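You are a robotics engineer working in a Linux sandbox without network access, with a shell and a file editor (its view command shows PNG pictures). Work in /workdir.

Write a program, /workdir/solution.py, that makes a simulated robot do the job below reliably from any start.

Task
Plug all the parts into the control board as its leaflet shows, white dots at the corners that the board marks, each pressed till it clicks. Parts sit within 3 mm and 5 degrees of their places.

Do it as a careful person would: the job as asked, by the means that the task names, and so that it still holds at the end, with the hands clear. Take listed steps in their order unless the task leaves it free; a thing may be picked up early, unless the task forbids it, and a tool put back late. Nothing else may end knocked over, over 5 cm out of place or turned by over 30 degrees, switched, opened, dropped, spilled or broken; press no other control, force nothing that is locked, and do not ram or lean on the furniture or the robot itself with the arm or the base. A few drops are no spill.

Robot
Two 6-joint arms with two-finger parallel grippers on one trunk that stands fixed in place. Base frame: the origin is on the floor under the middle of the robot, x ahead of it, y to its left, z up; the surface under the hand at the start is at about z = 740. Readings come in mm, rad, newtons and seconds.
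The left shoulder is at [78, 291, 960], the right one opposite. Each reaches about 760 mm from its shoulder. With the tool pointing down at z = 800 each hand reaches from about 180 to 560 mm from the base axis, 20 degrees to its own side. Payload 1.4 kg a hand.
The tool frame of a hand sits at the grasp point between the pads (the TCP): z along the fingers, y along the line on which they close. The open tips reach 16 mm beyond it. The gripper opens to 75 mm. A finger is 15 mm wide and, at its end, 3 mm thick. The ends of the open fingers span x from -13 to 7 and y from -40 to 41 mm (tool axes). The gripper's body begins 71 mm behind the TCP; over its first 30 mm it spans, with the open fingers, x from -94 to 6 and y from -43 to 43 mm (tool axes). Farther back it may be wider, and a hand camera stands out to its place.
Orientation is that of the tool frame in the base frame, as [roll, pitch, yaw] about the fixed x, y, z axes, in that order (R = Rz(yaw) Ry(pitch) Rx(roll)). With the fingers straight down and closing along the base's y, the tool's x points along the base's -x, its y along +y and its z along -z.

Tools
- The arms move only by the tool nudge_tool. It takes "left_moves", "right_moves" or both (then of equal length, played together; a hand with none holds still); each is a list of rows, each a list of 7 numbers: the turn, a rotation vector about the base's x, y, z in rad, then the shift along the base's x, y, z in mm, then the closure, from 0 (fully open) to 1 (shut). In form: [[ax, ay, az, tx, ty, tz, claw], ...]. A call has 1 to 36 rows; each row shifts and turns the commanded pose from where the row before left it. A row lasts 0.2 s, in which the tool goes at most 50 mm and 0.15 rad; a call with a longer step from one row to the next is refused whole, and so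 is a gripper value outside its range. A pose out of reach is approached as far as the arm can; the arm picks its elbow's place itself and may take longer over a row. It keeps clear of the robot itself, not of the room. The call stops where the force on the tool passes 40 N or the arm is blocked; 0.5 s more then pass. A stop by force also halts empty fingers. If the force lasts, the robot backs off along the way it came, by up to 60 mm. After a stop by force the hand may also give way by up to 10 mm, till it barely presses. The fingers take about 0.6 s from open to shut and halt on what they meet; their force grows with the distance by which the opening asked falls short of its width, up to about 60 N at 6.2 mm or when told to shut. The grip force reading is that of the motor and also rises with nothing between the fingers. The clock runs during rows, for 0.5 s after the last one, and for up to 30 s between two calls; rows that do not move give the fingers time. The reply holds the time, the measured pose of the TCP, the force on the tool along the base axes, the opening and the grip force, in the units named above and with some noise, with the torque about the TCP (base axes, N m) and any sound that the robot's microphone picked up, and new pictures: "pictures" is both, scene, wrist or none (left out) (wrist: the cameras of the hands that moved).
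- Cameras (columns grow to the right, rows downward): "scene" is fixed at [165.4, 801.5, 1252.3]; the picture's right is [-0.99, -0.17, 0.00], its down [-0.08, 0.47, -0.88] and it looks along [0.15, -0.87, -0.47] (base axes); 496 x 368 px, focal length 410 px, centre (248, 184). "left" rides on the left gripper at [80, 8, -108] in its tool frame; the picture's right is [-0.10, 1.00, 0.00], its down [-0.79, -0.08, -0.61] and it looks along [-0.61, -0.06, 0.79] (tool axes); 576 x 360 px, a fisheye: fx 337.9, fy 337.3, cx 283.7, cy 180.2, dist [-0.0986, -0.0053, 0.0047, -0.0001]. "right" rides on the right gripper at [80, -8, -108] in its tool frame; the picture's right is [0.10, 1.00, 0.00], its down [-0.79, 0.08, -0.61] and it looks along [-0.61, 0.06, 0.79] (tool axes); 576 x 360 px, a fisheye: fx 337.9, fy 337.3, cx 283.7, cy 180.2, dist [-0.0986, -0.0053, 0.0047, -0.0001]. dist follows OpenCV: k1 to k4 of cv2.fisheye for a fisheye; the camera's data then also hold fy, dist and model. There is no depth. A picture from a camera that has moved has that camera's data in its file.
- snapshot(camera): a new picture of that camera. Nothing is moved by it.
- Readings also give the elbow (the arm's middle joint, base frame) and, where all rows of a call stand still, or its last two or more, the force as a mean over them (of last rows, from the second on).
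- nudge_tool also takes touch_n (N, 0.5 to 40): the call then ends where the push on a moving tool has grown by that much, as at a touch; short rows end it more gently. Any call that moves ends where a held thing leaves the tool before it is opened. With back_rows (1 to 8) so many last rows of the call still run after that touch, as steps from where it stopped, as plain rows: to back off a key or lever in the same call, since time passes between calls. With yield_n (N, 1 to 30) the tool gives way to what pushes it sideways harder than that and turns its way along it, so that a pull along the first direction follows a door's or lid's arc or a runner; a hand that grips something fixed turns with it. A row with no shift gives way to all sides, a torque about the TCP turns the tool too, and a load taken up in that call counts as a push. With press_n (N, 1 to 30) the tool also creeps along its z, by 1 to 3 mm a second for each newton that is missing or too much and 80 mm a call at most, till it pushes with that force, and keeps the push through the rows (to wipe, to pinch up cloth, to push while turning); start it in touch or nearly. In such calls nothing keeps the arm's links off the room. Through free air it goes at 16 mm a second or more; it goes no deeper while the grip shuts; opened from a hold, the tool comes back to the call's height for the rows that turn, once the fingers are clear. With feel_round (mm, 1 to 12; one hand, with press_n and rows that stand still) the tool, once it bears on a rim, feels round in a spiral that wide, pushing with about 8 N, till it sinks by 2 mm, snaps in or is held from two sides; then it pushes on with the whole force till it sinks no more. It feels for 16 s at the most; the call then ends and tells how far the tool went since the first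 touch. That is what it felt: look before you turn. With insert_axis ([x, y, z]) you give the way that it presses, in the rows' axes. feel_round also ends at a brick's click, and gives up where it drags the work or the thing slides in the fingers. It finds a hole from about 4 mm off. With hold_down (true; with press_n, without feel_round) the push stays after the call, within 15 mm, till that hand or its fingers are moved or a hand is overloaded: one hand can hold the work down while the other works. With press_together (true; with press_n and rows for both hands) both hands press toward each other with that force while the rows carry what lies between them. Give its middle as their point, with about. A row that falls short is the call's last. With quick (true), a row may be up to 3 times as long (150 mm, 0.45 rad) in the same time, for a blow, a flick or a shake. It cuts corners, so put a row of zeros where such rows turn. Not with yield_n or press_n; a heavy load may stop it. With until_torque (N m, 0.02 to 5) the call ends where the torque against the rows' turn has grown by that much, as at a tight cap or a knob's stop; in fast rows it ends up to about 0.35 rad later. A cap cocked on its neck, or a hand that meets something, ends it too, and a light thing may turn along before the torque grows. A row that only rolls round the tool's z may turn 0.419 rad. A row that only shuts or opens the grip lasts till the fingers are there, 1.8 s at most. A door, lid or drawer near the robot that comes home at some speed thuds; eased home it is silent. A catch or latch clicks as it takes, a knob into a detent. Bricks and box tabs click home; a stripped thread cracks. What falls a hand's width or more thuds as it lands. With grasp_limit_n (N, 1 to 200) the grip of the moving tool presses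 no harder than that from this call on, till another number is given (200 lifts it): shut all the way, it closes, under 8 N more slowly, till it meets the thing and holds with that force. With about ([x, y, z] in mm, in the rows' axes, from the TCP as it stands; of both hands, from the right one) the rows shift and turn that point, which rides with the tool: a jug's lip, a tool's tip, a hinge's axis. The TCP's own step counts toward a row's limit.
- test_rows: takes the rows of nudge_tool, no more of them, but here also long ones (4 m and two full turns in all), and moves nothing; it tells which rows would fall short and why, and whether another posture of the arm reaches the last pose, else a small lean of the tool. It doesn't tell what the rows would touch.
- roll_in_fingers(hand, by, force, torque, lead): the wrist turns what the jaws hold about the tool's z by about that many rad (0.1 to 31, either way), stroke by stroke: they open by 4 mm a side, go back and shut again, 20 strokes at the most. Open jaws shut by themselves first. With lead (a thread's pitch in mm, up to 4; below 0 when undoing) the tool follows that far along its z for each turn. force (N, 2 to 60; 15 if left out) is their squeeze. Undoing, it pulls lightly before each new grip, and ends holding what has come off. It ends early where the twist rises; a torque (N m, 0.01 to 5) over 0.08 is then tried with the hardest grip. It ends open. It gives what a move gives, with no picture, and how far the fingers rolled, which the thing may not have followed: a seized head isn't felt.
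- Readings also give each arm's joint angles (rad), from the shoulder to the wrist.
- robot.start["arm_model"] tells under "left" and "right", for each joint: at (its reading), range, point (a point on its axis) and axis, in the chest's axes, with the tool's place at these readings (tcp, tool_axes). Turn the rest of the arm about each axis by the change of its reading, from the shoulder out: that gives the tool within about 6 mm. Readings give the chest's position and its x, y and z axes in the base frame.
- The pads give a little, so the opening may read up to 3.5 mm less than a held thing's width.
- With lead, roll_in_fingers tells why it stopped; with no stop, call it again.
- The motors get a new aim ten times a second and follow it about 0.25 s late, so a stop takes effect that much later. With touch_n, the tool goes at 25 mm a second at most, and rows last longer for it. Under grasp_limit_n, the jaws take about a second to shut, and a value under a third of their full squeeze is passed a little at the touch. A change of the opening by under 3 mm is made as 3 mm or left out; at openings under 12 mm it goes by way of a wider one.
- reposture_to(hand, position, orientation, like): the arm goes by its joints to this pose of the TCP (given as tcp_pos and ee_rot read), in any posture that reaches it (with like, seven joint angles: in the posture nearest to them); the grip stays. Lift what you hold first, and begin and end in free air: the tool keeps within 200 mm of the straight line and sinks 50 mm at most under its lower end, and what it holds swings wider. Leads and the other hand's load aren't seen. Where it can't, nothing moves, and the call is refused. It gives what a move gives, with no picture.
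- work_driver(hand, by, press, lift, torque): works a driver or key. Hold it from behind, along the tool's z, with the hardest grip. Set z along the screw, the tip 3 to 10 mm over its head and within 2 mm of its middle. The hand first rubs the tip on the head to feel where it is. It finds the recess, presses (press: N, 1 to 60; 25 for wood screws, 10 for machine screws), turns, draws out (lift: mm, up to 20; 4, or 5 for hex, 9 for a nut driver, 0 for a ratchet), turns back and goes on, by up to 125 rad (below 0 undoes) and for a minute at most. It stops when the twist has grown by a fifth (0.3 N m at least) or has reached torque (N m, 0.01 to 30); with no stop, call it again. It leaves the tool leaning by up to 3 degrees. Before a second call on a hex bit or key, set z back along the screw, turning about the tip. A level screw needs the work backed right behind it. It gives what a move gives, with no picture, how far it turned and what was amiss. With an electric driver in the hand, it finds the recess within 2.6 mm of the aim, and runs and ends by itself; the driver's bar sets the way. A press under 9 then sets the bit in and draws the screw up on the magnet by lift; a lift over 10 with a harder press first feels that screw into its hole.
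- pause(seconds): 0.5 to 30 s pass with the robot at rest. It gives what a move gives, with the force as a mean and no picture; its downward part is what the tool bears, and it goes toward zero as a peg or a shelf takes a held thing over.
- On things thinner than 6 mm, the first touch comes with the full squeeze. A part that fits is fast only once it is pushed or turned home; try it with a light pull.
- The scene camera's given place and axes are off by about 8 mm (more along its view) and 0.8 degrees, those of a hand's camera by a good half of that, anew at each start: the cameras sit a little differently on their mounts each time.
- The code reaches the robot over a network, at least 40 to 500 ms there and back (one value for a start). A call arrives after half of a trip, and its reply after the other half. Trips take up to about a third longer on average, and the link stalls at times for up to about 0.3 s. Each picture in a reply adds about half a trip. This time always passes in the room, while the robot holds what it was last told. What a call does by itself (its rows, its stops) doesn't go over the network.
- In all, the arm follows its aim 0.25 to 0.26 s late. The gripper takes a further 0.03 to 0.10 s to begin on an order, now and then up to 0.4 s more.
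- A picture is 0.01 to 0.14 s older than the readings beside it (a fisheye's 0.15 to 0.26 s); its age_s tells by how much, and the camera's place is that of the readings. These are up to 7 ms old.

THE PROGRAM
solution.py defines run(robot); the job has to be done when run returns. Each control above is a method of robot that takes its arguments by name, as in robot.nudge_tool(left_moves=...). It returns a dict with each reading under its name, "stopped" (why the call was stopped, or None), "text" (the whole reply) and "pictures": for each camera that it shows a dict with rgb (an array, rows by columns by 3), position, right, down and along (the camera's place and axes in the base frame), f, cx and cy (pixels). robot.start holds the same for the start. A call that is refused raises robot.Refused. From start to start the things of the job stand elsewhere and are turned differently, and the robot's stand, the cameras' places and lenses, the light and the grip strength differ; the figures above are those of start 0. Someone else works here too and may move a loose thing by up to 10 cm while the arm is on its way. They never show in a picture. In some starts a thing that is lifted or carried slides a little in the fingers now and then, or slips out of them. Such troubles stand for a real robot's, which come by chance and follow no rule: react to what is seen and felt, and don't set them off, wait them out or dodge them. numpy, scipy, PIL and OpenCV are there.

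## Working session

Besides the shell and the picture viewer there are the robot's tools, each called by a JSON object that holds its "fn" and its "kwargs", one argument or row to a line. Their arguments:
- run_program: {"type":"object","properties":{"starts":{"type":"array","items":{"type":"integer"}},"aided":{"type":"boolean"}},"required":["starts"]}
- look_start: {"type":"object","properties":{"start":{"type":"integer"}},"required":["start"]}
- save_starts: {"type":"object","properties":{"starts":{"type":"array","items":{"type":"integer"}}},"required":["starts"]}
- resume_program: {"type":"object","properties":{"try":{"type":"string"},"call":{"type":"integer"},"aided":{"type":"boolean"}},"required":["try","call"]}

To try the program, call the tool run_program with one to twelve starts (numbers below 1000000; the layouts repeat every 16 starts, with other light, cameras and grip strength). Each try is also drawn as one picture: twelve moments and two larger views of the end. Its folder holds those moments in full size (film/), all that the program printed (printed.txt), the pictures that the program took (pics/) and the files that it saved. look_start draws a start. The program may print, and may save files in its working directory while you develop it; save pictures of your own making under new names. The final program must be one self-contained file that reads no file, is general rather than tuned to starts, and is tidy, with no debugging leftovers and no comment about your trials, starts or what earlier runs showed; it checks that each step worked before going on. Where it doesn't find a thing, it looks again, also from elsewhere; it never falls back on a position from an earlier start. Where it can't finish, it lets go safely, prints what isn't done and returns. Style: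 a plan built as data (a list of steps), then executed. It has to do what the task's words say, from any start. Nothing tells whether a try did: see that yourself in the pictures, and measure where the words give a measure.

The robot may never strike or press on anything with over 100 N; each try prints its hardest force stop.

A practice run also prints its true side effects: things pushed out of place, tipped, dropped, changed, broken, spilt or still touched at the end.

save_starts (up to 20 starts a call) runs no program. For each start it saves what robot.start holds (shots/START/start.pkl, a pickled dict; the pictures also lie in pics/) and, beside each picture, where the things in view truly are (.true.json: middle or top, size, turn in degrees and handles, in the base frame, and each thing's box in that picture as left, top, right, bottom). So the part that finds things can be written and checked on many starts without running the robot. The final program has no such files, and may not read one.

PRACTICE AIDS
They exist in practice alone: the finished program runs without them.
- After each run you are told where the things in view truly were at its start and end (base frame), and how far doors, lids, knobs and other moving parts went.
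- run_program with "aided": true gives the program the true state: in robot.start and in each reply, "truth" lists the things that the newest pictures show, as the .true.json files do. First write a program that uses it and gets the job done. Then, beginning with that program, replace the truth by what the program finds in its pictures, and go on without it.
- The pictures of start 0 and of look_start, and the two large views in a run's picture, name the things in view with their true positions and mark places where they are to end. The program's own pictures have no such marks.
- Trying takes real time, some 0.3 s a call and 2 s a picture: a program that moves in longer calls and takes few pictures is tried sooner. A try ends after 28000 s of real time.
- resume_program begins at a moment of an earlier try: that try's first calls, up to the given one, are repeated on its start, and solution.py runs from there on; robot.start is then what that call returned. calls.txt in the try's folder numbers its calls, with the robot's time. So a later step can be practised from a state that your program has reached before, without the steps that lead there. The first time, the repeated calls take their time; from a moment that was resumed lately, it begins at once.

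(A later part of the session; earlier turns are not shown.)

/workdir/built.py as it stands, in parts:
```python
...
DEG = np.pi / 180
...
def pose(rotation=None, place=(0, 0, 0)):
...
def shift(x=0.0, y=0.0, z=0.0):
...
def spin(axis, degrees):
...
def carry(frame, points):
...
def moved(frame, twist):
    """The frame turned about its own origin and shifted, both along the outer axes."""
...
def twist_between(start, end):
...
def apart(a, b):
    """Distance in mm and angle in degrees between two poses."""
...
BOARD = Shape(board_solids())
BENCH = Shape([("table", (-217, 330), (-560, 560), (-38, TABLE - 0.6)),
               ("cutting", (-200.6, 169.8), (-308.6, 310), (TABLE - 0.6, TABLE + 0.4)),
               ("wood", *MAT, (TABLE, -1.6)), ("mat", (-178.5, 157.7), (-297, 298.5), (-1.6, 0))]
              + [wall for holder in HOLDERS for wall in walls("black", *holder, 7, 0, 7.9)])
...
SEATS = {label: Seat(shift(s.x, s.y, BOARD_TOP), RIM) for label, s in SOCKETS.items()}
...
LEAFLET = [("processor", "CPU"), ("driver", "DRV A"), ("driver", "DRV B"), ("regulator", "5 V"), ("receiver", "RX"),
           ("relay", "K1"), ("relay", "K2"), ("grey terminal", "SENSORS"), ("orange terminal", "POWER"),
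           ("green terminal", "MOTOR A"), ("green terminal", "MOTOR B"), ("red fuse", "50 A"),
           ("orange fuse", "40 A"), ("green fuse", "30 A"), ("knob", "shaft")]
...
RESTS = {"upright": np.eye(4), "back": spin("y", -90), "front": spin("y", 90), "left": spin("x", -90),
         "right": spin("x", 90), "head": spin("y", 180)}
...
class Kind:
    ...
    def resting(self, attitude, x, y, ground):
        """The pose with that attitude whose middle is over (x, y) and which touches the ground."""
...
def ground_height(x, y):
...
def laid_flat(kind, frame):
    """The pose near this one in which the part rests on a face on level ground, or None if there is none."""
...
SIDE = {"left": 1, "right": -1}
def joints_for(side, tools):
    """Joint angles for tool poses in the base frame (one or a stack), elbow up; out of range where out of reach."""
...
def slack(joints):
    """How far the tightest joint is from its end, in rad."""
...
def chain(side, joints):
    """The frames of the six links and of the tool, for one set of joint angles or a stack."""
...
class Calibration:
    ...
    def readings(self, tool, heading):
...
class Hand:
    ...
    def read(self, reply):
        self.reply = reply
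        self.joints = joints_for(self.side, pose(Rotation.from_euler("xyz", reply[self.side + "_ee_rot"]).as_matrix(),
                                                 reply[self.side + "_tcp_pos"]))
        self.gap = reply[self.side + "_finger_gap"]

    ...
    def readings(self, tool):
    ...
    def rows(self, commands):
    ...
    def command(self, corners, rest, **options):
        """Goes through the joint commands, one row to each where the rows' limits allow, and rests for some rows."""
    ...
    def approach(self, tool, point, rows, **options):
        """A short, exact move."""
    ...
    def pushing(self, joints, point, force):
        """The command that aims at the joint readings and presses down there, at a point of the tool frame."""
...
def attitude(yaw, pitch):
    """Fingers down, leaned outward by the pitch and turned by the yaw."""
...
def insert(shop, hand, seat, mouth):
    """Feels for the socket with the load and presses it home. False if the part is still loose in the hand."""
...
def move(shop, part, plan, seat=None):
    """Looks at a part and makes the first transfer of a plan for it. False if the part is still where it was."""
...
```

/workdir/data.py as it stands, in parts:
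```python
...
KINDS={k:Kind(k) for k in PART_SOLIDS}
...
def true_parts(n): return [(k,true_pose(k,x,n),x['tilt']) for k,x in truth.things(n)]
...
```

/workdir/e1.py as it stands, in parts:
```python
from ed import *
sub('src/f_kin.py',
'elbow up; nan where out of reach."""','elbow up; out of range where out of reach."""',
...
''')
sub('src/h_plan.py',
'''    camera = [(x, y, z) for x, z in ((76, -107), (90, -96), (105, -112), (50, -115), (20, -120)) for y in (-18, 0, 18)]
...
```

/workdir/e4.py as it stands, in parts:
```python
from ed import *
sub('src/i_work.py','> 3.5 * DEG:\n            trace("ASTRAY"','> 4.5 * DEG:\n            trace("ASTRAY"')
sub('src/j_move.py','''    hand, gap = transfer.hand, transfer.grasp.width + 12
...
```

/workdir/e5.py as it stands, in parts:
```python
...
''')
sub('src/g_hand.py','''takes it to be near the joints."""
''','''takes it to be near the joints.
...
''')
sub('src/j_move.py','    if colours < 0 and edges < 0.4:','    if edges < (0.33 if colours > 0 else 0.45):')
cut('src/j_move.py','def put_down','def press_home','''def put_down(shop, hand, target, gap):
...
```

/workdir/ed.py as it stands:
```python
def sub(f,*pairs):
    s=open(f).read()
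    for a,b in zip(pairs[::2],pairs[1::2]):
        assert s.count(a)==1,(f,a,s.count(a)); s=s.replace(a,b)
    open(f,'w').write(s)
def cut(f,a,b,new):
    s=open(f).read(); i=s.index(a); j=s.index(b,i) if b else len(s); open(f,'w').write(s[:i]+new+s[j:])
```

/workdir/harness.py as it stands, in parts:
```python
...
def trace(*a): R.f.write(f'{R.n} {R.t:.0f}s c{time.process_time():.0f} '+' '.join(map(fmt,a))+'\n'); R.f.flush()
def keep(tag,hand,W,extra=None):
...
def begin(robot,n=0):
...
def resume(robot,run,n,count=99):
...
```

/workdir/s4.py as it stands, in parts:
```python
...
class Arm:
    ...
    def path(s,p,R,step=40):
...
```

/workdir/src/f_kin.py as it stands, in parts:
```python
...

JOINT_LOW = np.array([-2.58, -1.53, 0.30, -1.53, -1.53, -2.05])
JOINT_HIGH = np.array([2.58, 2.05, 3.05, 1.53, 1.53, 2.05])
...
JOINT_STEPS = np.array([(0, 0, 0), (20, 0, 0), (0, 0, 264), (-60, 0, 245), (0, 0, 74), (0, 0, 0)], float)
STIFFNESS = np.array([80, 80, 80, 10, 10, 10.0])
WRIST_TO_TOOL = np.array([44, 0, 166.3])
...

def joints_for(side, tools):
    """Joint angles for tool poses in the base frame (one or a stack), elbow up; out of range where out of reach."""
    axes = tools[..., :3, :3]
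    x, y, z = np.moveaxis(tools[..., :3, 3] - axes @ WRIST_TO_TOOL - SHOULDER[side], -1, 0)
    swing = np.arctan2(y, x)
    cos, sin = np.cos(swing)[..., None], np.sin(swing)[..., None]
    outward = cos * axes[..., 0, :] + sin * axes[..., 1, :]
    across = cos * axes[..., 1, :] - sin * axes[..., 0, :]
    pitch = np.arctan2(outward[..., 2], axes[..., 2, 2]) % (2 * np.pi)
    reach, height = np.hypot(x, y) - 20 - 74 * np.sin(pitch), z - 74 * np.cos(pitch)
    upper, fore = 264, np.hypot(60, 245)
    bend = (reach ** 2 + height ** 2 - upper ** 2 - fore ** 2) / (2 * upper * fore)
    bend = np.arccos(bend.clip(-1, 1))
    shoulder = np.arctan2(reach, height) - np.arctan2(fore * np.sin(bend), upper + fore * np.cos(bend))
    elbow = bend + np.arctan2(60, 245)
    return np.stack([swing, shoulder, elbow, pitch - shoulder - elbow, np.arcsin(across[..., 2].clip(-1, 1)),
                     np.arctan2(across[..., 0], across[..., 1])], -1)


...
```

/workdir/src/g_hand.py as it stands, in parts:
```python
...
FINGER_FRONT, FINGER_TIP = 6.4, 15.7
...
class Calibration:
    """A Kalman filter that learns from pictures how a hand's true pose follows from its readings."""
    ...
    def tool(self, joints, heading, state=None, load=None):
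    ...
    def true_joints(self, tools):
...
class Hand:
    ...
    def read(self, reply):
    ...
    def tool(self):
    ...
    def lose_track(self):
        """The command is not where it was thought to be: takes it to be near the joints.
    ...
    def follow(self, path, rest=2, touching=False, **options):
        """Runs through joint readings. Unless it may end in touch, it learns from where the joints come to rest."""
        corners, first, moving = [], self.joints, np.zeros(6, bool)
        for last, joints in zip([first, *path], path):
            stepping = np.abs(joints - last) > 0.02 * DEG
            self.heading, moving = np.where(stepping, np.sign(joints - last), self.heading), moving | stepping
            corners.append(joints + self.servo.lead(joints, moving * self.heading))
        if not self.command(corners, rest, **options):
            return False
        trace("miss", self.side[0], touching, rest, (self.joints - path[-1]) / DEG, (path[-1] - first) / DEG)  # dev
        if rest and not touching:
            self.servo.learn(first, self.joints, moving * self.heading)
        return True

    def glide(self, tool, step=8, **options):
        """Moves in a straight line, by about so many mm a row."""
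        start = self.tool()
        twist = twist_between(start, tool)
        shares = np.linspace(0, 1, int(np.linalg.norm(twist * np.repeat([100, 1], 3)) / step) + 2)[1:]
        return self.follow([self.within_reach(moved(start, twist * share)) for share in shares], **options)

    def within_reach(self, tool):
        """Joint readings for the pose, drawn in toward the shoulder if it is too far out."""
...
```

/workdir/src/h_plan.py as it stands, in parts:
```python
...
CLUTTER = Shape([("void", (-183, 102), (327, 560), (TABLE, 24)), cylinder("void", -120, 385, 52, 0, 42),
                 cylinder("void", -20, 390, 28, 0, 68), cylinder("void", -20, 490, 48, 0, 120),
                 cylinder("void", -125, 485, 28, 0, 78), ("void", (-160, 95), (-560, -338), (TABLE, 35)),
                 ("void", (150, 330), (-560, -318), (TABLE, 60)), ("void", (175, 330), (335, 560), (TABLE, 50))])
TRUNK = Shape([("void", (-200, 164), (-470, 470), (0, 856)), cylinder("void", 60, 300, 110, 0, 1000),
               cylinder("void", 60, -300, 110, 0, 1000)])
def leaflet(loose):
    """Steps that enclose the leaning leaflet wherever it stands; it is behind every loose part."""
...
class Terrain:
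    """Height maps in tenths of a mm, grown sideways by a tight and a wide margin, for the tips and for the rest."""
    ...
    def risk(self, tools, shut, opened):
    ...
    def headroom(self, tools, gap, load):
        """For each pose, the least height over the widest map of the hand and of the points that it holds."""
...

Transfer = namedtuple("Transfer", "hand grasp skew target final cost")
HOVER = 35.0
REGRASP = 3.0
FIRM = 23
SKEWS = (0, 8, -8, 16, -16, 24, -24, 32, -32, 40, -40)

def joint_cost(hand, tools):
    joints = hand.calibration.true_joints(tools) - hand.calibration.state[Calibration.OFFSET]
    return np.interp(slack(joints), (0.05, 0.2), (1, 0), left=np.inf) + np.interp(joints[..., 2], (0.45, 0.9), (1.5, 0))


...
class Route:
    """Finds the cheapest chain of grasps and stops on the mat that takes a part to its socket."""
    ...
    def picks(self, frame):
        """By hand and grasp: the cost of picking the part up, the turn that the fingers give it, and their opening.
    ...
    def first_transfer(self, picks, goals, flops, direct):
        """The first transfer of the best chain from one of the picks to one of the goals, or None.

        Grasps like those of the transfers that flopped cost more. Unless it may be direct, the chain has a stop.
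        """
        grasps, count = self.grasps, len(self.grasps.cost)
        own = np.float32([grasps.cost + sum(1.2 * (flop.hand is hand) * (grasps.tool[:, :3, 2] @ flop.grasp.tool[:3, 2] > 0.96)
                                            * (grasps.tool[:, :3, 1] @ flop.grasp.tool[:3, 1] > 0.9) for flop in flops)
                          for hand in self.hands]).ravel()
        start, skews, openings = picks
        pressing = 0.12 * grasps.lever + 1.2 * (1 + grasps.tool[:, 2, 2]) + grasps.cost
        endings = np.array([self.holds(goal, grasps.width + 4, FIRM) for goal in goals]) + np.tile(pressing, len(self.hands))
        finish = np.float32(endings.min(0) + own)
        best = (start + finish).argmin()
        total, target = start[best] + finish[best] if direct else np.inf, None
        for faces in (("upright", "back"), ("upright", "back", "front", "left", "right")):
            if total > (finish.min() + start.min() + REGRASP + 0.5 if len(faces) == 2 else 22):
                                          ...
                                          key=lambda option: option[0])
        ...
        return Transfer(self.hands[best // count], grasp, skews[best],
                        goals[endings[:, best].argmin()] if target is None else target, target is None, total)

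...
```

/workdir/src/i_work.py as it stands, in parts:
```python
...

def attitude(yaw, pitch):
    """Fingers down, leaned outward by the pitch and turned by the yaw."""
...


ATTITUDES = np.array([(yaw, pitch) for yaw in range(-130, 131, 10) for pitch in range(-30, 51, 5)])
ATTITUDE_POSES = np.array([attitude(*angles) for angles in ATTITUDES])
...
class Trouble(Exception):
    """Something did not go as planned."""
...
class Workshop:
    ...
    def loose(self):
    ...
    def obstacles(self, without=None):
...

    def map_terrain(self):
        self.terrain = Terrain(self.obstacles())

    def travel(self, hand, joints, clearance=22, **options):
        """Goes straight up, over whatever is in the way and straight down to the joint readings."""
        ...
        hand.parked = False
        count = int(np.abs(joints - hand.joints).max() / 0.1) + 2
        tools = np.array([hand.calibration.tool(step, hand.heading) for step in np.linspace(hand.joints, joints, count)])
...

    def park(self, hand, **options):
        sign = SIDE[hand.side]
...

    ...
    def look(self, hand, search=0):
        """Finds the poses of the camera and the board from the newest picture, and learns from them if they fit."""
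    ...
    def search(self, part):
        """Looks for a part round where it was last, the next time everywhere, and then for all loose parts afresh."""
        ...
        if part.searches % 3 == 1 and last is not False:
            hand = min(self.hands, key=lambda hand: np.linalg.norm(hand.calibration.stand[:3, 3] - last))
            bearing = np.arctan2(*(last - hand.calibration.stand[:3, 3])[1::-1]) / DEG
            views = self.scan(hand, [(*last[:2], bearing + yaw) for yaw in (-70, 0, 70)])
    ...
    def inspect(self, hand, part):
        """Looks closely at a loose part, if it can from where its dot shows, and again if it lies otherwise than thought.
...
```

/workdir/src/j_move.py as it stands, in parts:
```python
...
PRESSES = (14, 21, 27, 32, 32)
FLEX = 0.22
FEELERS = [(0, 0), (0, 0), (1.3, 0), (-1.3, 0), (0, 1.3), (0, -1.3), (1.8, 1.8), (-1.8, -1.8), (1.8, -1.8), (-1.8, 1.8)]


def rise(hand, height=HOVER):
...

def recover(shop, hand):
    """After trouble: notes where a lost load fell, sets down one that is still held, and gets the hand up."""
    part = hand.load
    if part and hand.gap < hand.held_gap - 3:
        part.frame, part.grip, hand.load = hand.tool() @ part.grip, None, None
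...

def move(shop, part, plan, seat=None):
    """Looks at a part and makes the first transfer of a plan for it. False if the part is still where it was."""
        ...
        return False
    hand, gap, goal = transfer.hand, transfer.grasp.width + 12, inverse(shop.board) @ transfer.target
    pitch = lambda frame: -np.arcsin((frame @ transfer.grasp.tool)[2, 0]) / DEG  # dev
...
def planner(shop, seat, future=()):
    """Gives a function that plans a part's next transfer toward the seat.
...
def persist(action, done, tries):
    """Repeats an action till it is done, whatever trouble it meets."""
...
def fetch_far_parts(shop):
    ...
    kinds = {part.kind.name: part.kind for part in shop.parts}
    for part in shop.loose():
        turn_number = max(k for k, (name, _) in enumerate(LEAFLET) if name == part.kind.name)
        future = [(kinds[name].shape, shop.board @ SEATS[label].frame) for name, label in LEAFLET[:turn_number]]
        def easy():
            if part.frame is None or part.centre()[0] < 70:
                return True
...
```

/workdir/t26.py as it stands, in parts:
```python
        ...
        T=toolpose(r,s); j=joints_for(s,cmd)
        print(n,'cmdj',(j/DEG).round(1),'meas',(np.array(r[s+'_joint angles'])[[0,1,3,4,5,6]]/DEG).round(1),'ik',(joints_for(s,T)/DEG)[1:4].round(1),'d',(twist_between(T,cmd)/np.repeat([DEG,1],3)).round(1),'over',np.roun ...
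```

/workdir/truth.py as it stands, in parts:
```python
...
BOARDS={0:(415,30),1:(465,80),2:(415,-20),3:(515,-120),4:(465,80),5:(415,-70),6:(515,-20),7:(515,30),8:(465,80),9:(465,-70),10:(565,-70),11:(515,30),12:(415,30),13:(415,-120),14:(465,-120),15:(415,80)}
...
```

```bash
cd /workdir; cut -d' ' -f4- runs/028*/trace.txt | sed -E 's/(\.[0-9])0/\1/g; s/False None//'
```

```text
850 0 0 cmd [64.7 44.0 26.3] miss [-1.9 0.5 0.5] d [0.6 2.3 15.7] F [-0.9 0.0 1.0] 
850 0 0 cmd [67.8 38.0 29.2] miss [-1.9 1.8 -0.8] d [0.4 2.2 10.7] F [-5.4 1.0 0.1] 
850 0 0 cmd [70.8 32.0 32.2] miss [-1.7 0.1 -1.0] d [6.5 -0.6 21.6] F [0.1 0.3 0.9] 
850 0 0 cmd [73.3 27.0 34.7] miss [-1.1 -0.0 -0.3] d [3.2 0.7 12.6] F [1.0 -0.7 -0.1] 
850 0 0 cmd [75.3 23.0 36.7] miss [-0.5 1.1 -0.2] d [-0.8 2.5 -0.8] F [2.1 -1.0 0.1] 
850 0 0 cmd [76.8 20.0 38.2] miss [-0.6 2.4 -0.8] d [-2.5 2.7 -7.7] F [2.7 -0.9 0.2] 
850 0 0 cmd [78.3 17.0 39.7] miss [-0.8 4.1 -1.8] d [-3.5 3.3 -14.0] F [3.6 -0.8 -0.8] 
850 0 0 cmd [79.3 15.0 40.7] miss [-1.8 6.1 -2.8] d [-3.7 3.3 -13.8] F [2.3 -0.8 -0.9] 
850 0 0 cmd [75.3 23.0 36.7] miss [0.4 1.8 -0.6] d [-3.5 3.3 -14.9] F [-1.3 0.3 -1.2] 
850 0 0 cmd [64.7 44.0 26.3] miss [-2.2 2.1 -2.0] d [3.5 0.7 15.2] F [-6.4 2.4 0.5] 
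850 0 0 cmd [75.3 23.0 36.7] miss [1.5 0.3 0.8] d [-5.7 4.1 -20.4] F [3.8 -2.4 -0.1] 
850 0 0 cmd [75.3 23.0 36.7] miss [1.0 0.8 0.0] d [-3.2 3.0 -16.5] F [3.4 -0.2 -0.7] 
850 0 0 cmd [64.7 44.0 26.3] miss [-2.2 2.0 -2.2] d [4.2 0.2 16.2] F [-5.5 2.4 0.8] 
805 0 0 cmd [70.0 44.0 21.0] miss [-1.7 1.6 0.6] d [-3.5 3.1 6.2] F [-5.7 2.0 0.4] 
805 0 0 cmd [73.0 38.0 24.0] miss [-1.8 0.9 -0.7] d [3.5 0.5 15.6] F [-3.7 2.0 1.0] 
805 0 0 cmd [75.9 32.0 27.1] miss [-1.3 -0.3 -0.9] d [7.5 -0.7 18.7] F [0.6 -0.5 1.5] 
805 0 0 cmd [78.4 27.0 29.6] miss [-0.9 0.2 -0.3] d [3.1 0.6 9.3] F [0.6 -1.3 1.0] 
805 0 0 cmd [80.4 23.0 31.6] miss [-0.1 1.1 -0.3] d [-1.9 2.4 -5.2] F [3.1 0.0 -0.5] 
805 0 0 cmd [81.9 20.0 33.1] miss [0.1 2.3 -0.8] d [-4.5 3.3 -15.1] F [3.1 -0.6 -1.4] 
805 0 0 cmd [83.3 17.0 34.7] miss [-1.3 5.3 -2.3] d [-5.0 3.5 -15.3] F [3.3 -1.7 -0.4] 
805 0 0 cmd [84.3 15.0 35.7] miss [-0.8 5.0 -2.2] d [-5.5 4.1 -19.3] F [2.7 -1.1 -1.6] 
805 0 0 cmd [80.4 23.0 31.6] miss [-1.6 3.6 -2.1] d [-0.4 1.7 -1.3] F [-2.8 0.7 0.0] 
805 0 0 cmd [70.0 44.0 21.0] miss [-2.3 1.9 -2.1] d [5.4 -0.8 17.9] F [-5.9 1.4 1.7] 
805 0 0 cmd [80.4 23.0 31.6] miss [1.4 -1.0 1.2] d [-3.7 3.5 -11.4] F [3.3 -1.7 -0.2] 
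805 0 0 cmd [80.4 23.0 31.6] miss [1.1 -0.2 0.4] d [-3.3 2.9 -13.4] F [2.7 -1.6 -1.7] 
805 0 0 cmd [70.0 44.0 21.0] miss [-2.3 1.7 -2.0] d [6.0 -0.9 19.4] F [-4.8 2.3 0.4] 
805 10 -10 cmd [70.1 44.0 20.9] miss [-1.5 1.1 0.7] d [-4.2 -1.7 7.0] F [-5.2 3.0 0.7] 
805 10 -10 cmd [73.1 38.0 23.9] miss [-1.8 1.3 -0.6] d [0.5 -3.6 13.2] F [-4.7 2.1 0.5] 
805 10 -10 cmd [76.1 32.0 26.9] miss [-1.6 -0.3 -0.8] d [6.4 -6.0 21.5] F [0.7 -0.3 0.1] 
805 10 -10 cmd [78.6 27.0 29.4] miss [-1.0 0.3 -0.3] d [1.5 -4.1 10.7] F [2.0 -0.8 0.4] 
805 10 -10 cmd [80.5 23.0 31.5] miss [0.8 -0.2 0.8] d [-4.8 -0.9 -9.7] F [2.7 -0.3 0.0] 
805 10 -10 cmd [82.0 20.0 33.0] miss [1.6 0.2 0.5] d [-7.4 -0.1 -20.4] F [3.0 -1.6 -0.8] 
805 10 -10 cmd [83.5 17.0 34.5] miss [0.1 3.2 -1.1] d [-8.0 0.2 -20.6] F [2.8 -0.1 -1.4] 
805 10 -10 cmd [84.5 15.0 35.5] miss [-0.9 5.2 -2.1] d [-8.1 0.3 -20.2] F [2.7 -1.7 -1.3] 
805 10 -10 cmd [80.5 23.0 31.5] miss [-1.0 3.8 -2.0] d [-4.8 -1.1 -9.8] F [-4.2 1.4 -0.2] 
805 10 -10 cmd [70.1 44.0 20.9] miss [-2.2 2.0 -2.0] d [3.0 -3.9 15.5] F [-5.7 2.6 0.9] 
805 10 -10 cmd [80.5 23.0 31.5] miss [2.2 0.3 1.2] d [-11.8 2.2 -29.7] F [4.0 -2.6 -1.6] 
805 10 -10 cmd [80.5 23.0 31.5] miss [1.0 0.7 0.1] d [-6.0 -0.1 -16.5] F [3.2 -1.3 -1.0] 
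805 10 -10 cmd [70.1 44.0 20.9] miss [-2.2 1.6 -1.8] d [3.9 -3.9 17.5] F [-5.2 2.3 0.5] 
820 0 80 cmd [72.9 44.0 13.1] miss [-1.6 1.5 0.5] d [-3.6 1.7 6.2] F [-4.6 1.5 1.4] 
820 0 80 cmd [75.9 38.0 16.1] miss [-1.8 1.0 -0.6] d [1.8 -0.3 16.1] F [-3.9 2.4 0.7] 
820 0 80 cmd [78.8 32.0 19.2] miss [-1.8 0.2 -1.2] d [5.9 -2.4 24.3] F [0.9 -0.8 0.5] 
820 0 80 cmd [81.3 27.0 21.7] miss [-1.4 0.9 -0.8] d [2.2 -0.6 13.0] F [0.7 -0.2 1.6] 
820 0 80 cmd [83.2 23.0 23.8] miss [0.3 0.2 -0.0] d [-1.8 1.0 -5.5] F [2.6 -0.4 -0.3] 
820 0 80 cmd [84.7 20.0 25.3] miss [0.2 2.1 -1.2] d [-4.0 1.6 -14.5] F [2.1 -1.2 -1.8] 
820 0 80 cmd [86.2 17.0 26.8] miss [0.4 2.6 -1.1] d [-5.7 2.3 -20.4] F [2.9 -0.1 -0.7] 
820 0 80 cmd [87.2 15.0 27.8] miss [-0.3 3.9 -1.7] d [-5.6 2.4 -20.1] F [1.1 -1.7 -1.0] 
820 0 80 cmd [83.2 23.0 23.8] miss [-2.3 3.6 -2.4] d [0.7 -0.1 8.3] F [-5.1 1.3 1.4] 
820 0 80 cmd [72.9 44.0 13.1] miss [-1.9 1.7 -2.0] d [2.7 -1.0 16.2] F [-5.5 2.2 0.9] 
820 0 80 cmd [83.2 23.0 23.8] miss [1.8 -0.6 0.9] d [-5.4 2.2 -19.5] F [3.8 -1.7 -0.6] 
820 0 80 cmd [83.2 23.0 23.8] miss [1.2 0.2 0.2] d [-4.5 2.1 -17.1] F [3.3 -0.2 -0.6] 
820 0 80 cmd [72.9 44.0 13.1] miss [-2.1 1.7 -1.9] d [3.2 -0.7 18.1] F [-5.9 1.4 1.1] 
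```

View /workdir/runs/028_start26/film.png

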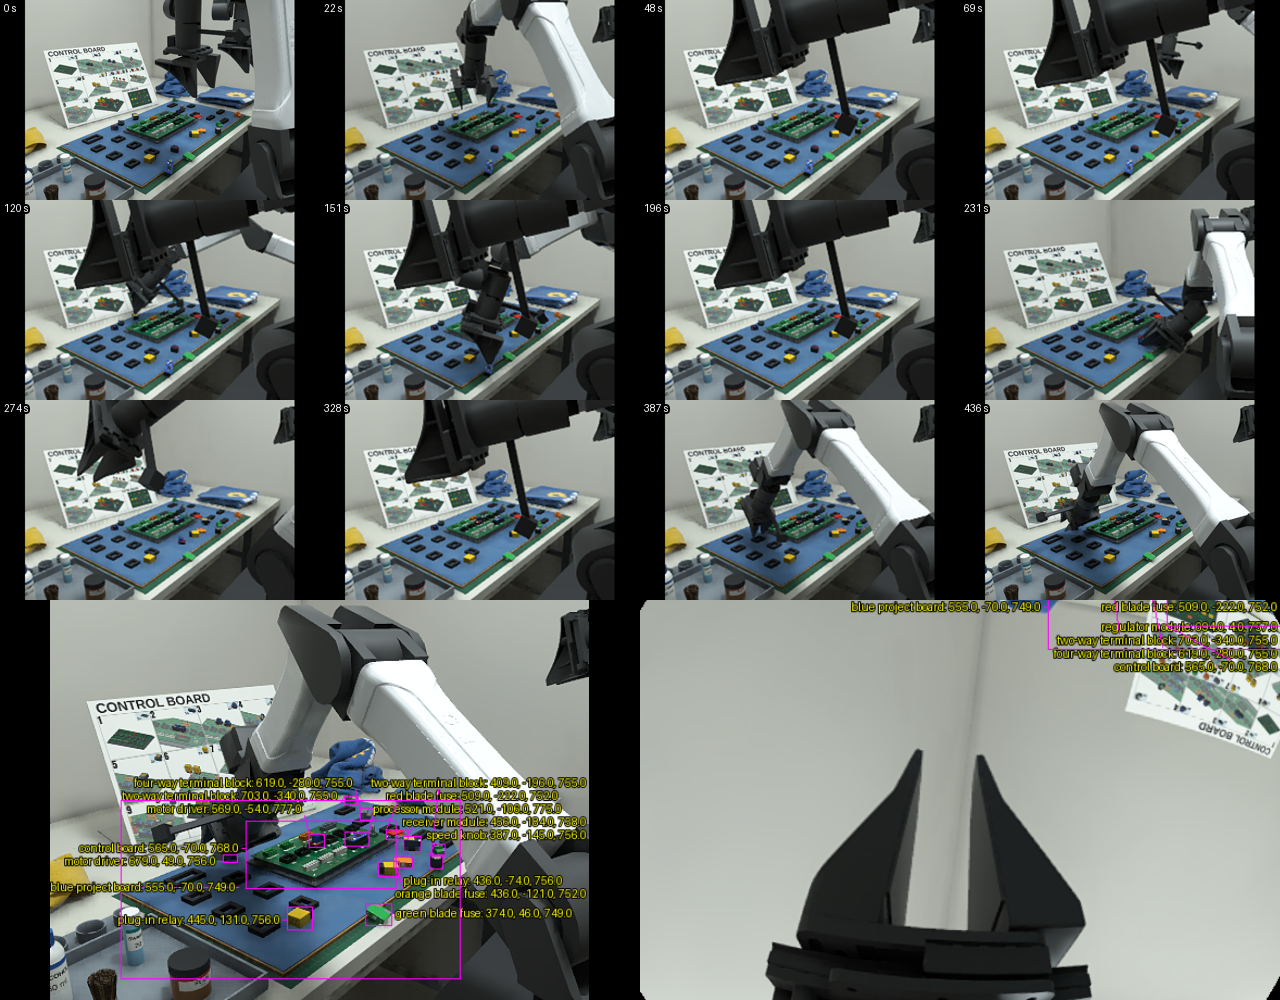

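```bash
cd /workdir; grep -E '^(21|22|92|93) .*travel' runs/027_start26/trace.txt; cat > solution.py <<'E'
import sys; sys.path.insert(0,"/workdir")
from harness import *
import harness
def tp(r,s): return pose(Rotation.from_euler('xyz',r[s+'_ee_rot']).as_matrix(),r[s+'_tcp_pos'])
def run(robot):
    R=begin(robot,92); R.nudge_tool(left_moves=[[0,0,0,0,0,30,.6]]*2)
    for s in ('left','right'):
        def place(e,z,pitch=45,j5=0,j6=0):
            S=np.arange(30,100,.05); J=np.radians([[-22*SIDE[s],sh,e,180-pitch-sh-e,j5,j6] for sh in S])
            return J[np.abs(chain(s,J)[-1][:,2,3]-z).argmin()]
        def go(j):
            cmd=chain(s,j)[-1]; R.reposture_to(hand=s,position=cmd[:3,3].tolist(),orientation=Rotation.from_matrix(cmd[:3,:3]).as_euler('xyz').tolist()); return cmd
        j=place(46,880); cmd=go(j)
        for e,z,n in ((44,850,3),(25,850,3),(25,850,0),(25,830,2),(25,810,2),(25,850,3),(44,850,3),(44,850,0),(44,830,2),(44,850,2),(25,850,14),(25,820,2),(44,820,14),(60,820,3),(44,820,3),(60,820,12),(44,820,12)):
            j1=place(e,z); rows=[]
            for q in np.linspace(j,j1,n+1)[1:]:
                c=chain(s,q)[-1]; rows.append([*map(float,twist_between(cmd,c)),.6]); cmd=c
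            r=R.nudge_tool(**{s+'_moves':rows+[[0,0,0,0,0,0,.6]]*(3 if n else 20)}); j=j1
            m=np.array(r[s+'_joint angles'])[[1,3,4]]
            trace(s[0],e,z,n,'miss',((m-j[1:4])/DEG).round(1),'dz',(tp(r,s)[2,3]-cmd[2,3]).round(1),'F',np.array(r[s+'_mean force'])[[0,2]].round(1))
        go(joints_for(s,shift(300,400*SIDE[s],1030)@attitude(25*SIDE[s],70)))
E
```

```text
21 120s c51 travel right 5 0.00
92 335s c83 travel left 5 6.01
```

{"fn": "resume_program", "kwargs": {
  "try": "027_start26",
  "call": 92
}}

```text
start 26: the program ran to its end; ended at 429 s after 39 calls; force stops 0; side effects: none; picture: runs/029_start26/film.png
truly, at the start (base frame, mm): processor module middle [377.0, 139.0, 755.0], turned 119.0 degrees; regulator module middle [694.0, 4.0, 757.0], turned 104.0 degrees; receiver module middle [691.0, -67.0, 758.0], turned 57.0 degrees; motor driver middle [679.0, 49.0, 756.0], turned -114.0 degrees; motor driver middle [423.0, 46.0, 756.0], turned 10.0 degrees; plug-in relay middle [445.0, 131.0, 756.0], turned -176.0 degrees; plug-in relay middle [436.0, -74.0, 756.0], turned -51.0 degrees; green blade fuse middle [375.0, 46.0, 749.0], turned -171.0 degrees; orange blade fuse middle [436.0, -121.0, 752.0], turned -148.0 degrees; red blade fuse middle [509.0, -222.0, 752.0], turned 77.0 degrees; two-way terminal block middle [703.0, -340.0, 755.0], turned 110.0 degrees; two-way terminal block middle [409.0, -196.0, 755.0], turned 52.0 degrees; three-way terminal block middle [398.0, -328.0, 755.0], turned 93.0 degrees; four-way terminal block middle [619.0, -280.0, 755.0], turned 116.0 degrees; speed knob middle [387.0, -145.0, 756.0], turned 155.0 degrees; flux jar middle [445.0, 315.0, 765.0], turned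 -90.0 degrees
truly, at the end (base frame, mm): processor module middle [521.0, -106.0, 775.0], turned -91.0 degrees; regulator module middle [694.0, 4.0, 757.0], turned 104.0 degrees; receiver module middle [456.0, -184.0, 758.0], turned -60.0 degrees; motor driver middle [679.0, 49.0, 756.0], turned -114.0 degrees; motor driver middle [569.0, -54.0, 777.0], turned -90.0 degrees; plug-in relay middle [445.0, 131.0, 756.0], turned -176.0 degrees; plug-in relay middle [436.0, -74.0, 756.0], turned -50.0 degrees; green blade fuse middle [374.0, 46.0, 749.0], turned -171.0 degrees; red blade fuse middle [509.0, -222.0, 752.0], turned 77.0 degrees; two-way terminal block middle [703.0, -340.0, 755.0], turned 110.0 degrees; two-way terminal block middle [409.0, -196.0, 755.0], turned 52.0 degrees; three-way terminal block middle [398.0, -328.0, 755.0], turned 94.0 degrees; four-way terminal block middle [619.0, -280.0, 755.0], turned 116.0 degrees; speed knob middle [387.0, -145.0, 756.0], turned 155.0 degrees; dusting brush middle [440.0, 415.0, 783.0], turned -90.0 degrees; flux jar middle [445.0, 315.0, 765.0], turned -90.0 degrees
```

```bash
cd /workdir; cut -d' ' -f4- runs/029*/trace.txt | sed -E 's/(\.[0-9])0/\1/g; s/False None//'
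```

```text
l 44 850 3 miss [-1.3 -0.1 1.0] dz 12.4 F [-1.5 0.3]
l 25 850 3 miss [2.4 -1.1 1.8] dz -23.0 F [-0.4 0.0]
l 25 850 0 miss [1.7 -0.6 0.9] dz -17.1 F [3.8 -0.6]
l 25 830 2 miss [-0.2 -0.3 1.2] dz 0.2 F [0.8 0.3]
l 25 810 2 miss [-1.4 -0.8 1.0] dz 19.1 F [-0.7 0.8]
l 25 850 3 miss [1.6 2.2 -1.4] dz -28.9 F [-0.4 -1.6]
l 44 850 3 miss [-1.5 1.1 -1.5] dz 13.4 F [-0.1 -0.3]
l 44 850 0 miss [-1.3 0.8 -0.9] dz 11.1 F [-5.0 -0.0]
l 44 830 2 miss [-1.3 0.6 1.0] dz 8.4 F [-3.2 0.3]
l 44 850 2 miss [0.9 0.8 -1.0] dz -12.6 F [-1.0 -0.8]
l 25 850 14 miss [0.8 -1.3 0.9] dz -2.0 F [1.1 -0.1]
l 25 820 2 miss [-0.3 -2.3 1.8] dz 14.5 F [0.0 0.9]
l 44 820 14 miss [-0.0 1.4 0.5] dz -11.1 F [-0.9 0.1]
l 60 820 3 miss [1.7 0.7 0.9] dz -23.9 F [2.6 -1.1]
l 44 820 3 miss [-1.3 -0.8 -0.7] dz 21.8 F [-2.7 0.4]
l 60 820 12 miss [2.1 -1.0 1.2] dz -17.9 F [5.1 -0.9]
l 44 820 12 miss [-1.5 1.0 -0.9] dz 12.2 F [-5.8 0.0]
r 44 850 3 miss [-1.7 2.0 0.2] dz 5.3 F [-4.9 -0.1]
r 25 850 3 miss [-2.5 3.0 -2.0] dz 13.3 F [-5.5 -0.2]
r 25 850 0 miss [-2.5 2.9 -1.9] dz 13.3 F [-5.1 0.1]
r 25 830 2 miss [-2.5 3.1 -0.7] dz 8.7 F [-2.4 0.6]
r 25 810 2 miss [-2.2 2.5 -0.1] dz 8.1 F [-4.1 0.6]
r 25 850 3 miss [1.3 2.2 -1.8] dz -25.5 F [1.4 -1.5]
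r 44 850 3 miss [1.9 -0.5 0.5] dz -18.7 F [5.5 -0.3]
r 44 850 0 miss [1.8 -0.4 0.4] dz -18.4 F [5.6 -0.5]
r 44 830 2 miss [-0.5 0.0 0.3] dz 4.8 F [2.6 0.7]
r 44 850 2 miss [1.8 0.0 -1.3] dz -16.2 F [4.8 -0.6]
r 25 850 14 miss [-2.3 2.5 -1.5] dz 12.3 F [-5.1 -0.0]
r 25 820 2 miss [-0.9 0.7 1.0] dz 2.3 F [-4.0 0.3]
r 44 820 14 miss [2.2 -1.1 1.0] dz -19.1 F [5.6 -1.0]
r 60 820 3 miss [1.9 -0.8 0.9] dz -17.2 F [4.6 -0.9]
r 44 820 3 miss [-1.5 1.6 -1.0] dz 8.7 F [-5.1 0.1]
r 60 820 12 miss [2.2 -1.1 1.0] dz -18.0 F [4.6 -0.8]
r 44 820 12 miss [-1.6 1.1 -0.7] dz 12.3 F [-5.9 0.2]
```

```bash
cd /workdir; cp -r src src_ctx8a
cat > e6.py <<'E'
from ed import *
sub('src/f_kin.py','JOINT_LOW = np.array([-2.58, -1.53, 0.30,','JOINT_LOW = np.array([-2.58, -1.53, 0.35,',
'STIFFNESS = np','STRETCHED = 0.7  # An arm whose elbow is straighter than this may sway for a while after a long move.\nSTIFFNESS = np')
sub('src/g_hand.py','''        if rest and not touching:
''','''        if rest and not touching and not self.joints[2] < min(STRETCHED, first[2] - 0.1):
''','''    def glide(self, tool, step=8, **options):
        """Moves in a straight line, by about so many mm a row."""
''','''    def line(self, tool, step):
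        """Joint readings along the straight line to the pose, about so many mm apart."""
''','''        return self.follow([self.within_reach(moved(start, twist * share)) for share in shares], **options)
''','''        return [self.within_reach(moved(start, twist * share)) for share in shares]

    def glide(self, tool, step, **options):
        return self.follow(self.line(tool, step), **options)
''')
cut('src/i_work.py','''        count = int(np.abs(joints - hand.joints).max() / 0.1) + 2''','''    def park(''','''        count, stretched = int(np.abs(joints - hand.joints).max() / 0.1) + 2, joints[2] < STRETCHED
        steps = np.linspace(hand.joints, joints, count)
        tools = np.array([hand.calibration.tool(step, hand.heading) for step in steps])
        load = carry(hand.load.grip, hand.load.kind.corners) if hand.load else np.zeros((1, 3))
        sway = np.interp(steps[:, 2] - STRETCHED, (-0.1, 0.15), (35, 0))
        lacks = np.maximum(clearance + sway - self.terrain.headroom(tools, hand.gap, load), 0)
        lifts = (lacks - 14 * np.maximum(np.abs(np.subtract.outer(range(count), range(count))) - 1, 0)).max(1)
        path = [shift(z=lift) @ tool for lift, tool in zip(lifts, tools)]
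        descent = [lifts[-1]] * 12 + [*np.arange(lifts[-1], 0, -8)] if stretched else np.arange(lifts[-1] - 20, 0, -20)
        path += [shift(z=lift) @ tools[-1] for lift in descent]
        trace("travel", hand.side, count, lifts.max())  # dev
        if not hand.follow([hand.within_reach(tool) for tool in path] + [joints], **options):
            raise Trouble(f"the {hand.side} arm was stopped on its way")
        distance, angle = apart(hand.tool(), tools[-1])
        if distance > 50 or angle > 7:
            trace("ASTRAY", (hand.joints - joints) / DEG)  # dev
            hand.lose_track()
            raise Trouble(f"the {hand.side} arm did not get where it was sent")

''')
open('src/h_plan.py','a').write('''

# ---------------------------------------------------------------- raking in a part that lies too far out

Stroke = namedtuple("Stroke", "hand tool way cost")
RAKE = np.array([-2, 0, FINGER_TIP])
RAKINGS = np.array(list(itertools.product(range(-30, 31, 15), range(20, 56, 5), (-90, -60, 0, 60, 90))))
RAKING_POSES = np.array([attitude(yaw, pitch) @ spin("z", roll) @ shift(*-RAKE) for yaw, pitch, roll in RAKINGS])


def distance_out(hand, places):
    return np.linalg.norm((places - hand.calibration.stand[:3, 3])[..., :2], axis=-1)


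def strokes(hands, terrain, points):
    """Strokes of the shut fingers that draw a thing with these surface points nearer, by its far upper edge."""
    lengths, centre, shut = np.arange(5, 61, 5), points.mean(0), np.zeros(len(RAKINGS))
    for bearing in range(-80, 81, 10):
        outward = spin("z", bearing)[:3, 0]
        x, y, _ = np.moveaxis(points - lengths[:, None, None] * outward, -1, 0)
        gains = np.subtract(*(np.min([distance_out(hand, places) for hand in hands], 0)
                              for places in (centre, centre - lengths[:, None] * outward)))
        free = np.logical_and.accumulate((terrain.height(0, x, y) < 1).all(1)) & (gains > 12)
        if not free.any():
            continue
        merits = np.where(free, gains / 10 - 3 * (np.abs(terrain.height(3, x, y)) > 1).mean(1), -np.inf)
        way = -lengths[merits.argmax()] * outward
        depth, height = (points - centre) @ outward, points[:, 2]
        edge = (depth + 1.5 * height).argmax()
        place = centre + (depth[edge] + 8) * outward
        place[2] = max(height[edge] - 6, ground_height(*place[:2]) + 4.5)
        tools = shift(*place) @ spin("z", bearing) @ RAKING_POSES
        ends = [shift(*way * share + (0, 0, share * max(4.5 - place[2], 0))) @ tools for share in (0, 0.5, 1)]
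        risks = np.max([terrain.risk(end, shut, shut) for end in ends], 0)
        for hand in hands:
            costs = (2 * risks + joint_cost(hand, ends[0]) + joint_cost(hand, ends[2]) - merits.max()
                     + np.abs(RAKINGS[:, 0]) / 30 + 0.5 * (1 - np.abs(RAKINGS[:, 2]) / 90))
            if costs.min() < np.inf:
                yield Stroke(hand, tools[costs.argmin()], ends[2][0, :3, 3] - ends[0][0, :3, 3], costs.min())
''')
# attitude moves to the kinematics section
s=open('src/i_work.py').read(); a=s.index('def attitude('); b=s.index('ATTITUDES = '); att=s[a:b]; open('src/i_work.py','w').write(s[:a]+s[b:])
sub('src/f_kin.py','def joints_for(',att+'def joints_for(')
E
python3 e6.py; python3 dev.py; cat > t28.py <<'E'
from data import *
from types import SimpleNamespace as NS
for n in (3,6,7,10,11):
    place=np.r_[truth.BOARDS[n],748.]; hands=[NS(side=s,calibration=Calibration(s,place)) for s in('left','right')]
    F=[[k,T] for k,T,_ in true_parts(n)]; loose=[KINDS[k].centre(T) for k,T in F]; print(n)
    out=lambda p:min(distance_out(h,KINDS[p[0]].centre(p[1])) for h in hands)
    for i,p in enumerate(sorted(F,key=out)):
        K=KINDS[p[0]]
        if out(p)<600: continue
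        ter=Terrain([(BENCH,np.eye(4)),(BOARD,np.eye(4)),(CLUTTER,np.eye(4)),(leaflet(loose),np.eye(4)),(TRUNK,shift(*-place))]+[(KINDS[q[0]].shape,q[1]) for q in F if q is not p])
        for k in range(4):
            R=Route(K,hands,ter); c=R.picks(p[1])[0].min(); line=f'  {p[0]} {K.centre(p[1]).round()} d{out(p):.0f} pick {c:.1f}'
            if c<1.8: print(line); break
            t=time.time(); S=list(strokes(hands,ter,carry(p[1],K.points)))
            if not S: print(line,'no stroke'); break
            s=min(S,key=lambda s:s.cost); j=s.hand.calibration.true_joints(s.tool)/DEG
            print(line,'->',len(S),s.hand.side,s.way.round(),f'cost {s.cost:.1f} pitch {np.arccos(-s.tool[2,2])/DEG:.0f} j',j.round(),'tip z',carry(s.tool,RAKE)[2].round(1),f'{time.time()-t:.1f}s')
            p[1]=shift(*s.way[:2])@p[1]
            if laid_flat(K,p[1]) is None: p[1]=K.resting(spin('z',np.arctan2(-p[1][0,1],p[1][1,1])/DEG)@RESTS['back'],*K.centre(p[1])[:2],0)
        p[1]=shift(-900,0)@p[1]
E
python3 t28.py
```

```text
3
  processor [116.  66.   9.] d622 pick 1.8 -> 10 right [-12. -22.   0.] cost -1.1 pitch 40 j [ 21.  66.  59.  21.  24. -91.] tip z 8.4 0.1s
  processor [104.  44.   9.] d602 pick 0.1
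  green fuse [143.  15.   4.] d629 pick 0.4
  relay [149. 214.   8.] d638 pick 2.2 -> 1 left [-10.  59.   0.] cost -1.5 pitch 40 j [-19.  68.  56.  20. -19.  85.] tip z 7.8 0.0s
  relay [139. 273.   8.] d611 pick 0.0
  receiver [142. 112.  10.] d665 pick 0.4
6
  orange terminal [ 176. -246.    3.] d632 pick 1.1
  red fuse [129. -22.   4.] d638 pick 6.8 -> 23 right [-30. -52.   0.] cost -3.5 pitch 40 j [  25.   66.   64.   11.   13. -106.] tip z 4.5 0.1s
  red fuse [ 99. -74.   4.] d591 pick 2.6 no stroke
  green terminal [141.  74.   8.] d645 pick 0.4
7
  regulator [148. 317.   1.] d605 pick 0.0
  receiver [144. 145.  10.] d612 pick 0.0
  green fuse [134.  31.   4.] d636 pick 0.2
10
  green terminal [ 138. -270.    8.] d644 pick 2.3 -> 14 right [-60.   0.   0.] cost -6.0 pitch 40 j [  0.  69.  58.  13.  -0. -90.] tip z 9.0 0.1s
  green terminal [  78. -270.    8.] d584 pick 0.0
  driver [114. 119.   8.] d668 pick 0.3
  receiver [126.   3.  10.] d673 pick 6.1 -> 15 right [-30. -52.   0.] cost -3.1 pitch 50 j [ 16.  77.  43.  20.  32. -92.] tip z 14.0 0.1s
  receiver [ 96. -49.  10.] d628 pick 0.8
  regulator [129.  74.   9.] d700 pick inf -> 25 left [-39.  46.   0.] cost -4.0 pitch 55 j [-23.  77.  48.   3. -22.  76.] tip z 13.0 0.1s
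  regulator [ 90. 120.   9.] d646 pick 3.5 -> 4 left [-15.  42.   0.] cost -1.7 pitch 50 j [-17.  70.  55.  19. -38. 101.] tip z 12.0 0.0s
  regulator [ 75. 162.   9.] d616 pick 0.4
11
  receiver [112.  69.  10.] d602 pick 0.0
  orange terminal [ 173. -276.    3.] d630 pick 0.0
```

```bash
cd /workdir; cat > e7.py <<'E'
from ed import *
sub('src/h_plan.py','"hand grasp skew target final cost")','"hand grasp skew target final cost pick_cost")',
'REGRASP = 3.0\n','REGRASP = 3.0\nAWKWARD = 2.0\n',
'''    return np.interp(slack(joints), (0.05, 0.2), (1, 0), left=np.inf) + np.interp(joints[..., 2], (0.45, 0.9), (1.5, 0))
''','''    return (np.interp(slack(joints), (0.05, 0.2), (1, 0), left=np.inf)
            + np.interp(joints[..., 2], (0.45, STRETCHED, 0.9), (4, 0.8, 0)))
''','target is None, total)','target is None, total, start[best])',
'for bearing in range(-80, 81, 10):','for bearing in range(-100, 101, 10):')
cut('src/j_move.py','def move(shop','    hand, gap, goal =','''def rake(shop, part):
    """Draws a far part nearer with the shut fingers. False if there is no way to."""
    found = strokes(shop.hands, Terrain(shop.obstacles(part)), carry(part.frame, part.kind.points))
    stroke = min(found, key=lambda stroke: stroke.cost, default=None)
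    if not stroke or distance_out(shop.nearest_hand(part.centre()), part.centre()) < 560:
        return False
    hand, hand.closure = stroke.hand, 1.0
    trace("RAKE", part.kind.name, hand.side, part.centre(), stroke.way, stroke.cost, hand.readings(stroke.tool) / DEG, carry(stroke.tool, RAKE))  # dev
    shop.travel(hand, hand.within_reach(shift(z=HOVER) @ stroke.tool), rest=3, pictures="wrist")
    shop.look(hand)
    keep("rake", hand, shop)  # dev
    hand.glide(shift(z=12) @ stroke.tool, 6)
    hand.approach(stroke.tool, RAKE, 3, touching=True)
    trace("raking", carry(hand.tool(), RAKE) - carry(stroke.tool, RAKE))  # dev
    hand.command([hand.pushing(joints, RAKE, 0) for joints in hand.line(shift(*stroke.way) @ stroke.tool, 4)], 2, **PICTURES)
    trace("raked", carry(hand.tool(), RAKE) - carry(stroke.tool, RAKE) - stroke.way, hand.reply[hand.side + "_wrist_force"])  # dev
    keep("raked", hand, shop)  # dev
    part.frame = shift(*(carry(hand.tool(), RAKE) - carry(stroke.tool, RAKE))[:2]) @ part.frame
    part.searches = 0
    rise(hand)
    return True


def move(shop, part, plan, seat=None):
    """Looks at a part and makes the first transfer of a plan for it, or rakes it in if that would be awkward."""
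    transfer = plan(part)
    looker = transfer.hand if transfer else shop.nearest_hand(part.centre())
    seen = shop.inspect(looker, part)
    transfer = seen and plan(part)
    if seen and (not transfer or transfer.pick_cost > AWKWARD) and rake(shop, part):
        return
    if not transfer:
        return shop.search(part)
''')
sub('src/j_move.py','''        recover(shop, hand)
        return False
    return True
''','''        recover(shop, hand)
''','FLEX = 0.22\n','FLEX = 0.22\nPICTURES = dict(pictures="wrist")\n',
'''    for part in shop.loose():
        turn_number''','''    for part in sorted(shop.loose(), key=lambda part: distance_out(shop.nearest_hand(part.centre()), part.centre())):
        turn_number''')
cut('src/j_move.py','''            if part.frame is None or part.centre()[0] < 70:''',None,'''            return (part.frame is None or part.centre()[0] < 60
                    or Route(part.kind, shop.hands, Terrain(shop.obstacles(part) + future)).picks(part.frame)[0].min() < AWKWARD)

        plan = planner(shop, SEATS[LEAFLET[turn_number][1]], future)
        persist(lambda: move(shop, part, plan), easy, 7)
''')
sub('src/i_work.py','''            hand = min(self.hands, key=lambda hand: np.linalg.norm(hand.calibration.stand[:3, 3] - last))
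''','''            hand = self.nearest_hand(last)
''','''    def map_terrain(self):''','''    def nearest_hand(self, place):
        return min(self.hands, key=lambda hand: distance_out(hand, place))

    def map_terrain(self):''')
E
python3 e7.py; python3 dev.py; ls runs/027_start26/ck runs/027_start22/ck runs/027_start27/ck | head -12; cat > solution.py <<'E'
import sys; sys.path.insert(0,"/workdir")
from harness import *
def run(robot): resume(robot,'027_start26',20,1)
E
```

```text
runs/027_start22/ck:
114.pkl
167.pkl
183.pkl
20.pkl
207.pkl
240.pkl
272.pkl
363.pkl
38.pkl
389.pkl
4.pkl
```

{"fn": "resume_program", "kwargs": {
  "try": "027_start26",
  "call": 20,
  "aided": true
}}

```text
start 26: the program ran to its end; ended at 375 s after 81 calls; force stops 0; side effects: none; picture: runs/030_start26/film.png
truly, at the start (base frame, mm): processor module middle [377.0, 139.0, 755.0], turned 119.0 degrees; regulator module middle [694.0, 4.0, 757.0], turned 104.0 degrees; receiver module middle [691.0, -67.0, 758.0], turned 57.0 degrees; motor driver middle [679.0, 49.0, 756.0], turned -114.0 degrees; motor driver middle [423.0, 46.0, 756.0], turned 10.0 degrees; plug-in relay middle [445.0, 131.0, 756.0], turned -176.0 degrees; plug-in relay middle [436.0, -74.0, 756.0], turned -51.0 degrees; green blade fuse middle [375.0, 46.0, 749.0], turned -171.0 degrees; orange blade fuse middle [436.0, -121.0, 752.0], turned -148.0 degrees; red blade fuse middle [509.0, -222.0, 752.0], turned 77.0 degrees; two-way terminal block middle [703.0, -340.0, 755.0], turned 110.0 degrees; two-way terminal block middle [409.0, -196.0, 755.0], turned 52.0 degrees; three-way terminal block middle [398.0, -328.0, 755.0], turned 93.0 degrees; four-way terminal block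 middle [619.0, -280.0, 755.0], turned 116.0 degrees; speed knob middle [387.0, -145.0, 756.0], turned 155.0 degrees; flux jar middle [445.0, 315.0, 765.0], turned -90.0 degrees
truly, at the end (base frame, mm): processor module middle [377.0, 139.0, 755.0], turned 118.0 degrees; regulator module middle [416.0, -39.0, 757.0], turned 121.0 degrees; receiver module middle [431.0, -296.0, 758.0], turned 61.0 degrees; motor driver middle [636.0, 66.0, 756.0], turned -136.0 degrees; motor driver middle [423.0, 46.0, 756.0], turned 10.0 degrees; plug-in relay middle [445.0, 131.0, 756.0], turned -176.0 degrees; plug-in relay middle [436.0, -74.0, 756.0], turned -50.0 degrees; green blade fuse middle [374.0, 46.0, 749.0], turned -171.0 degrees; orange blade fuse middle [436.0, -121.0, 752.0], turned -148.0 degrees; red blade fuse middle [509.0, -222.0, 752.0], turned 77.0 degrees; two-way terminal block middle [652.0, -340.0, 755.0], turned 106.0 degrees; two-way terminal block middle [409.0, -195.0, 755.0], turned 52.0 degrees; three-way terminal block middle [398.0, -328.0, 755.0], turned 94.0 degrees; four-way terminal block middle [619.0, -280.0, 755.0], turned 116.0 degrees; speed knob middle [387.0, -145.0, 756.0], turned 155.0 degrees; dusting brush middle [440.0, 415.0, 783.0], turned -90.0 degrees
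All parts have clicked home.
cpu 49 MB 368
```

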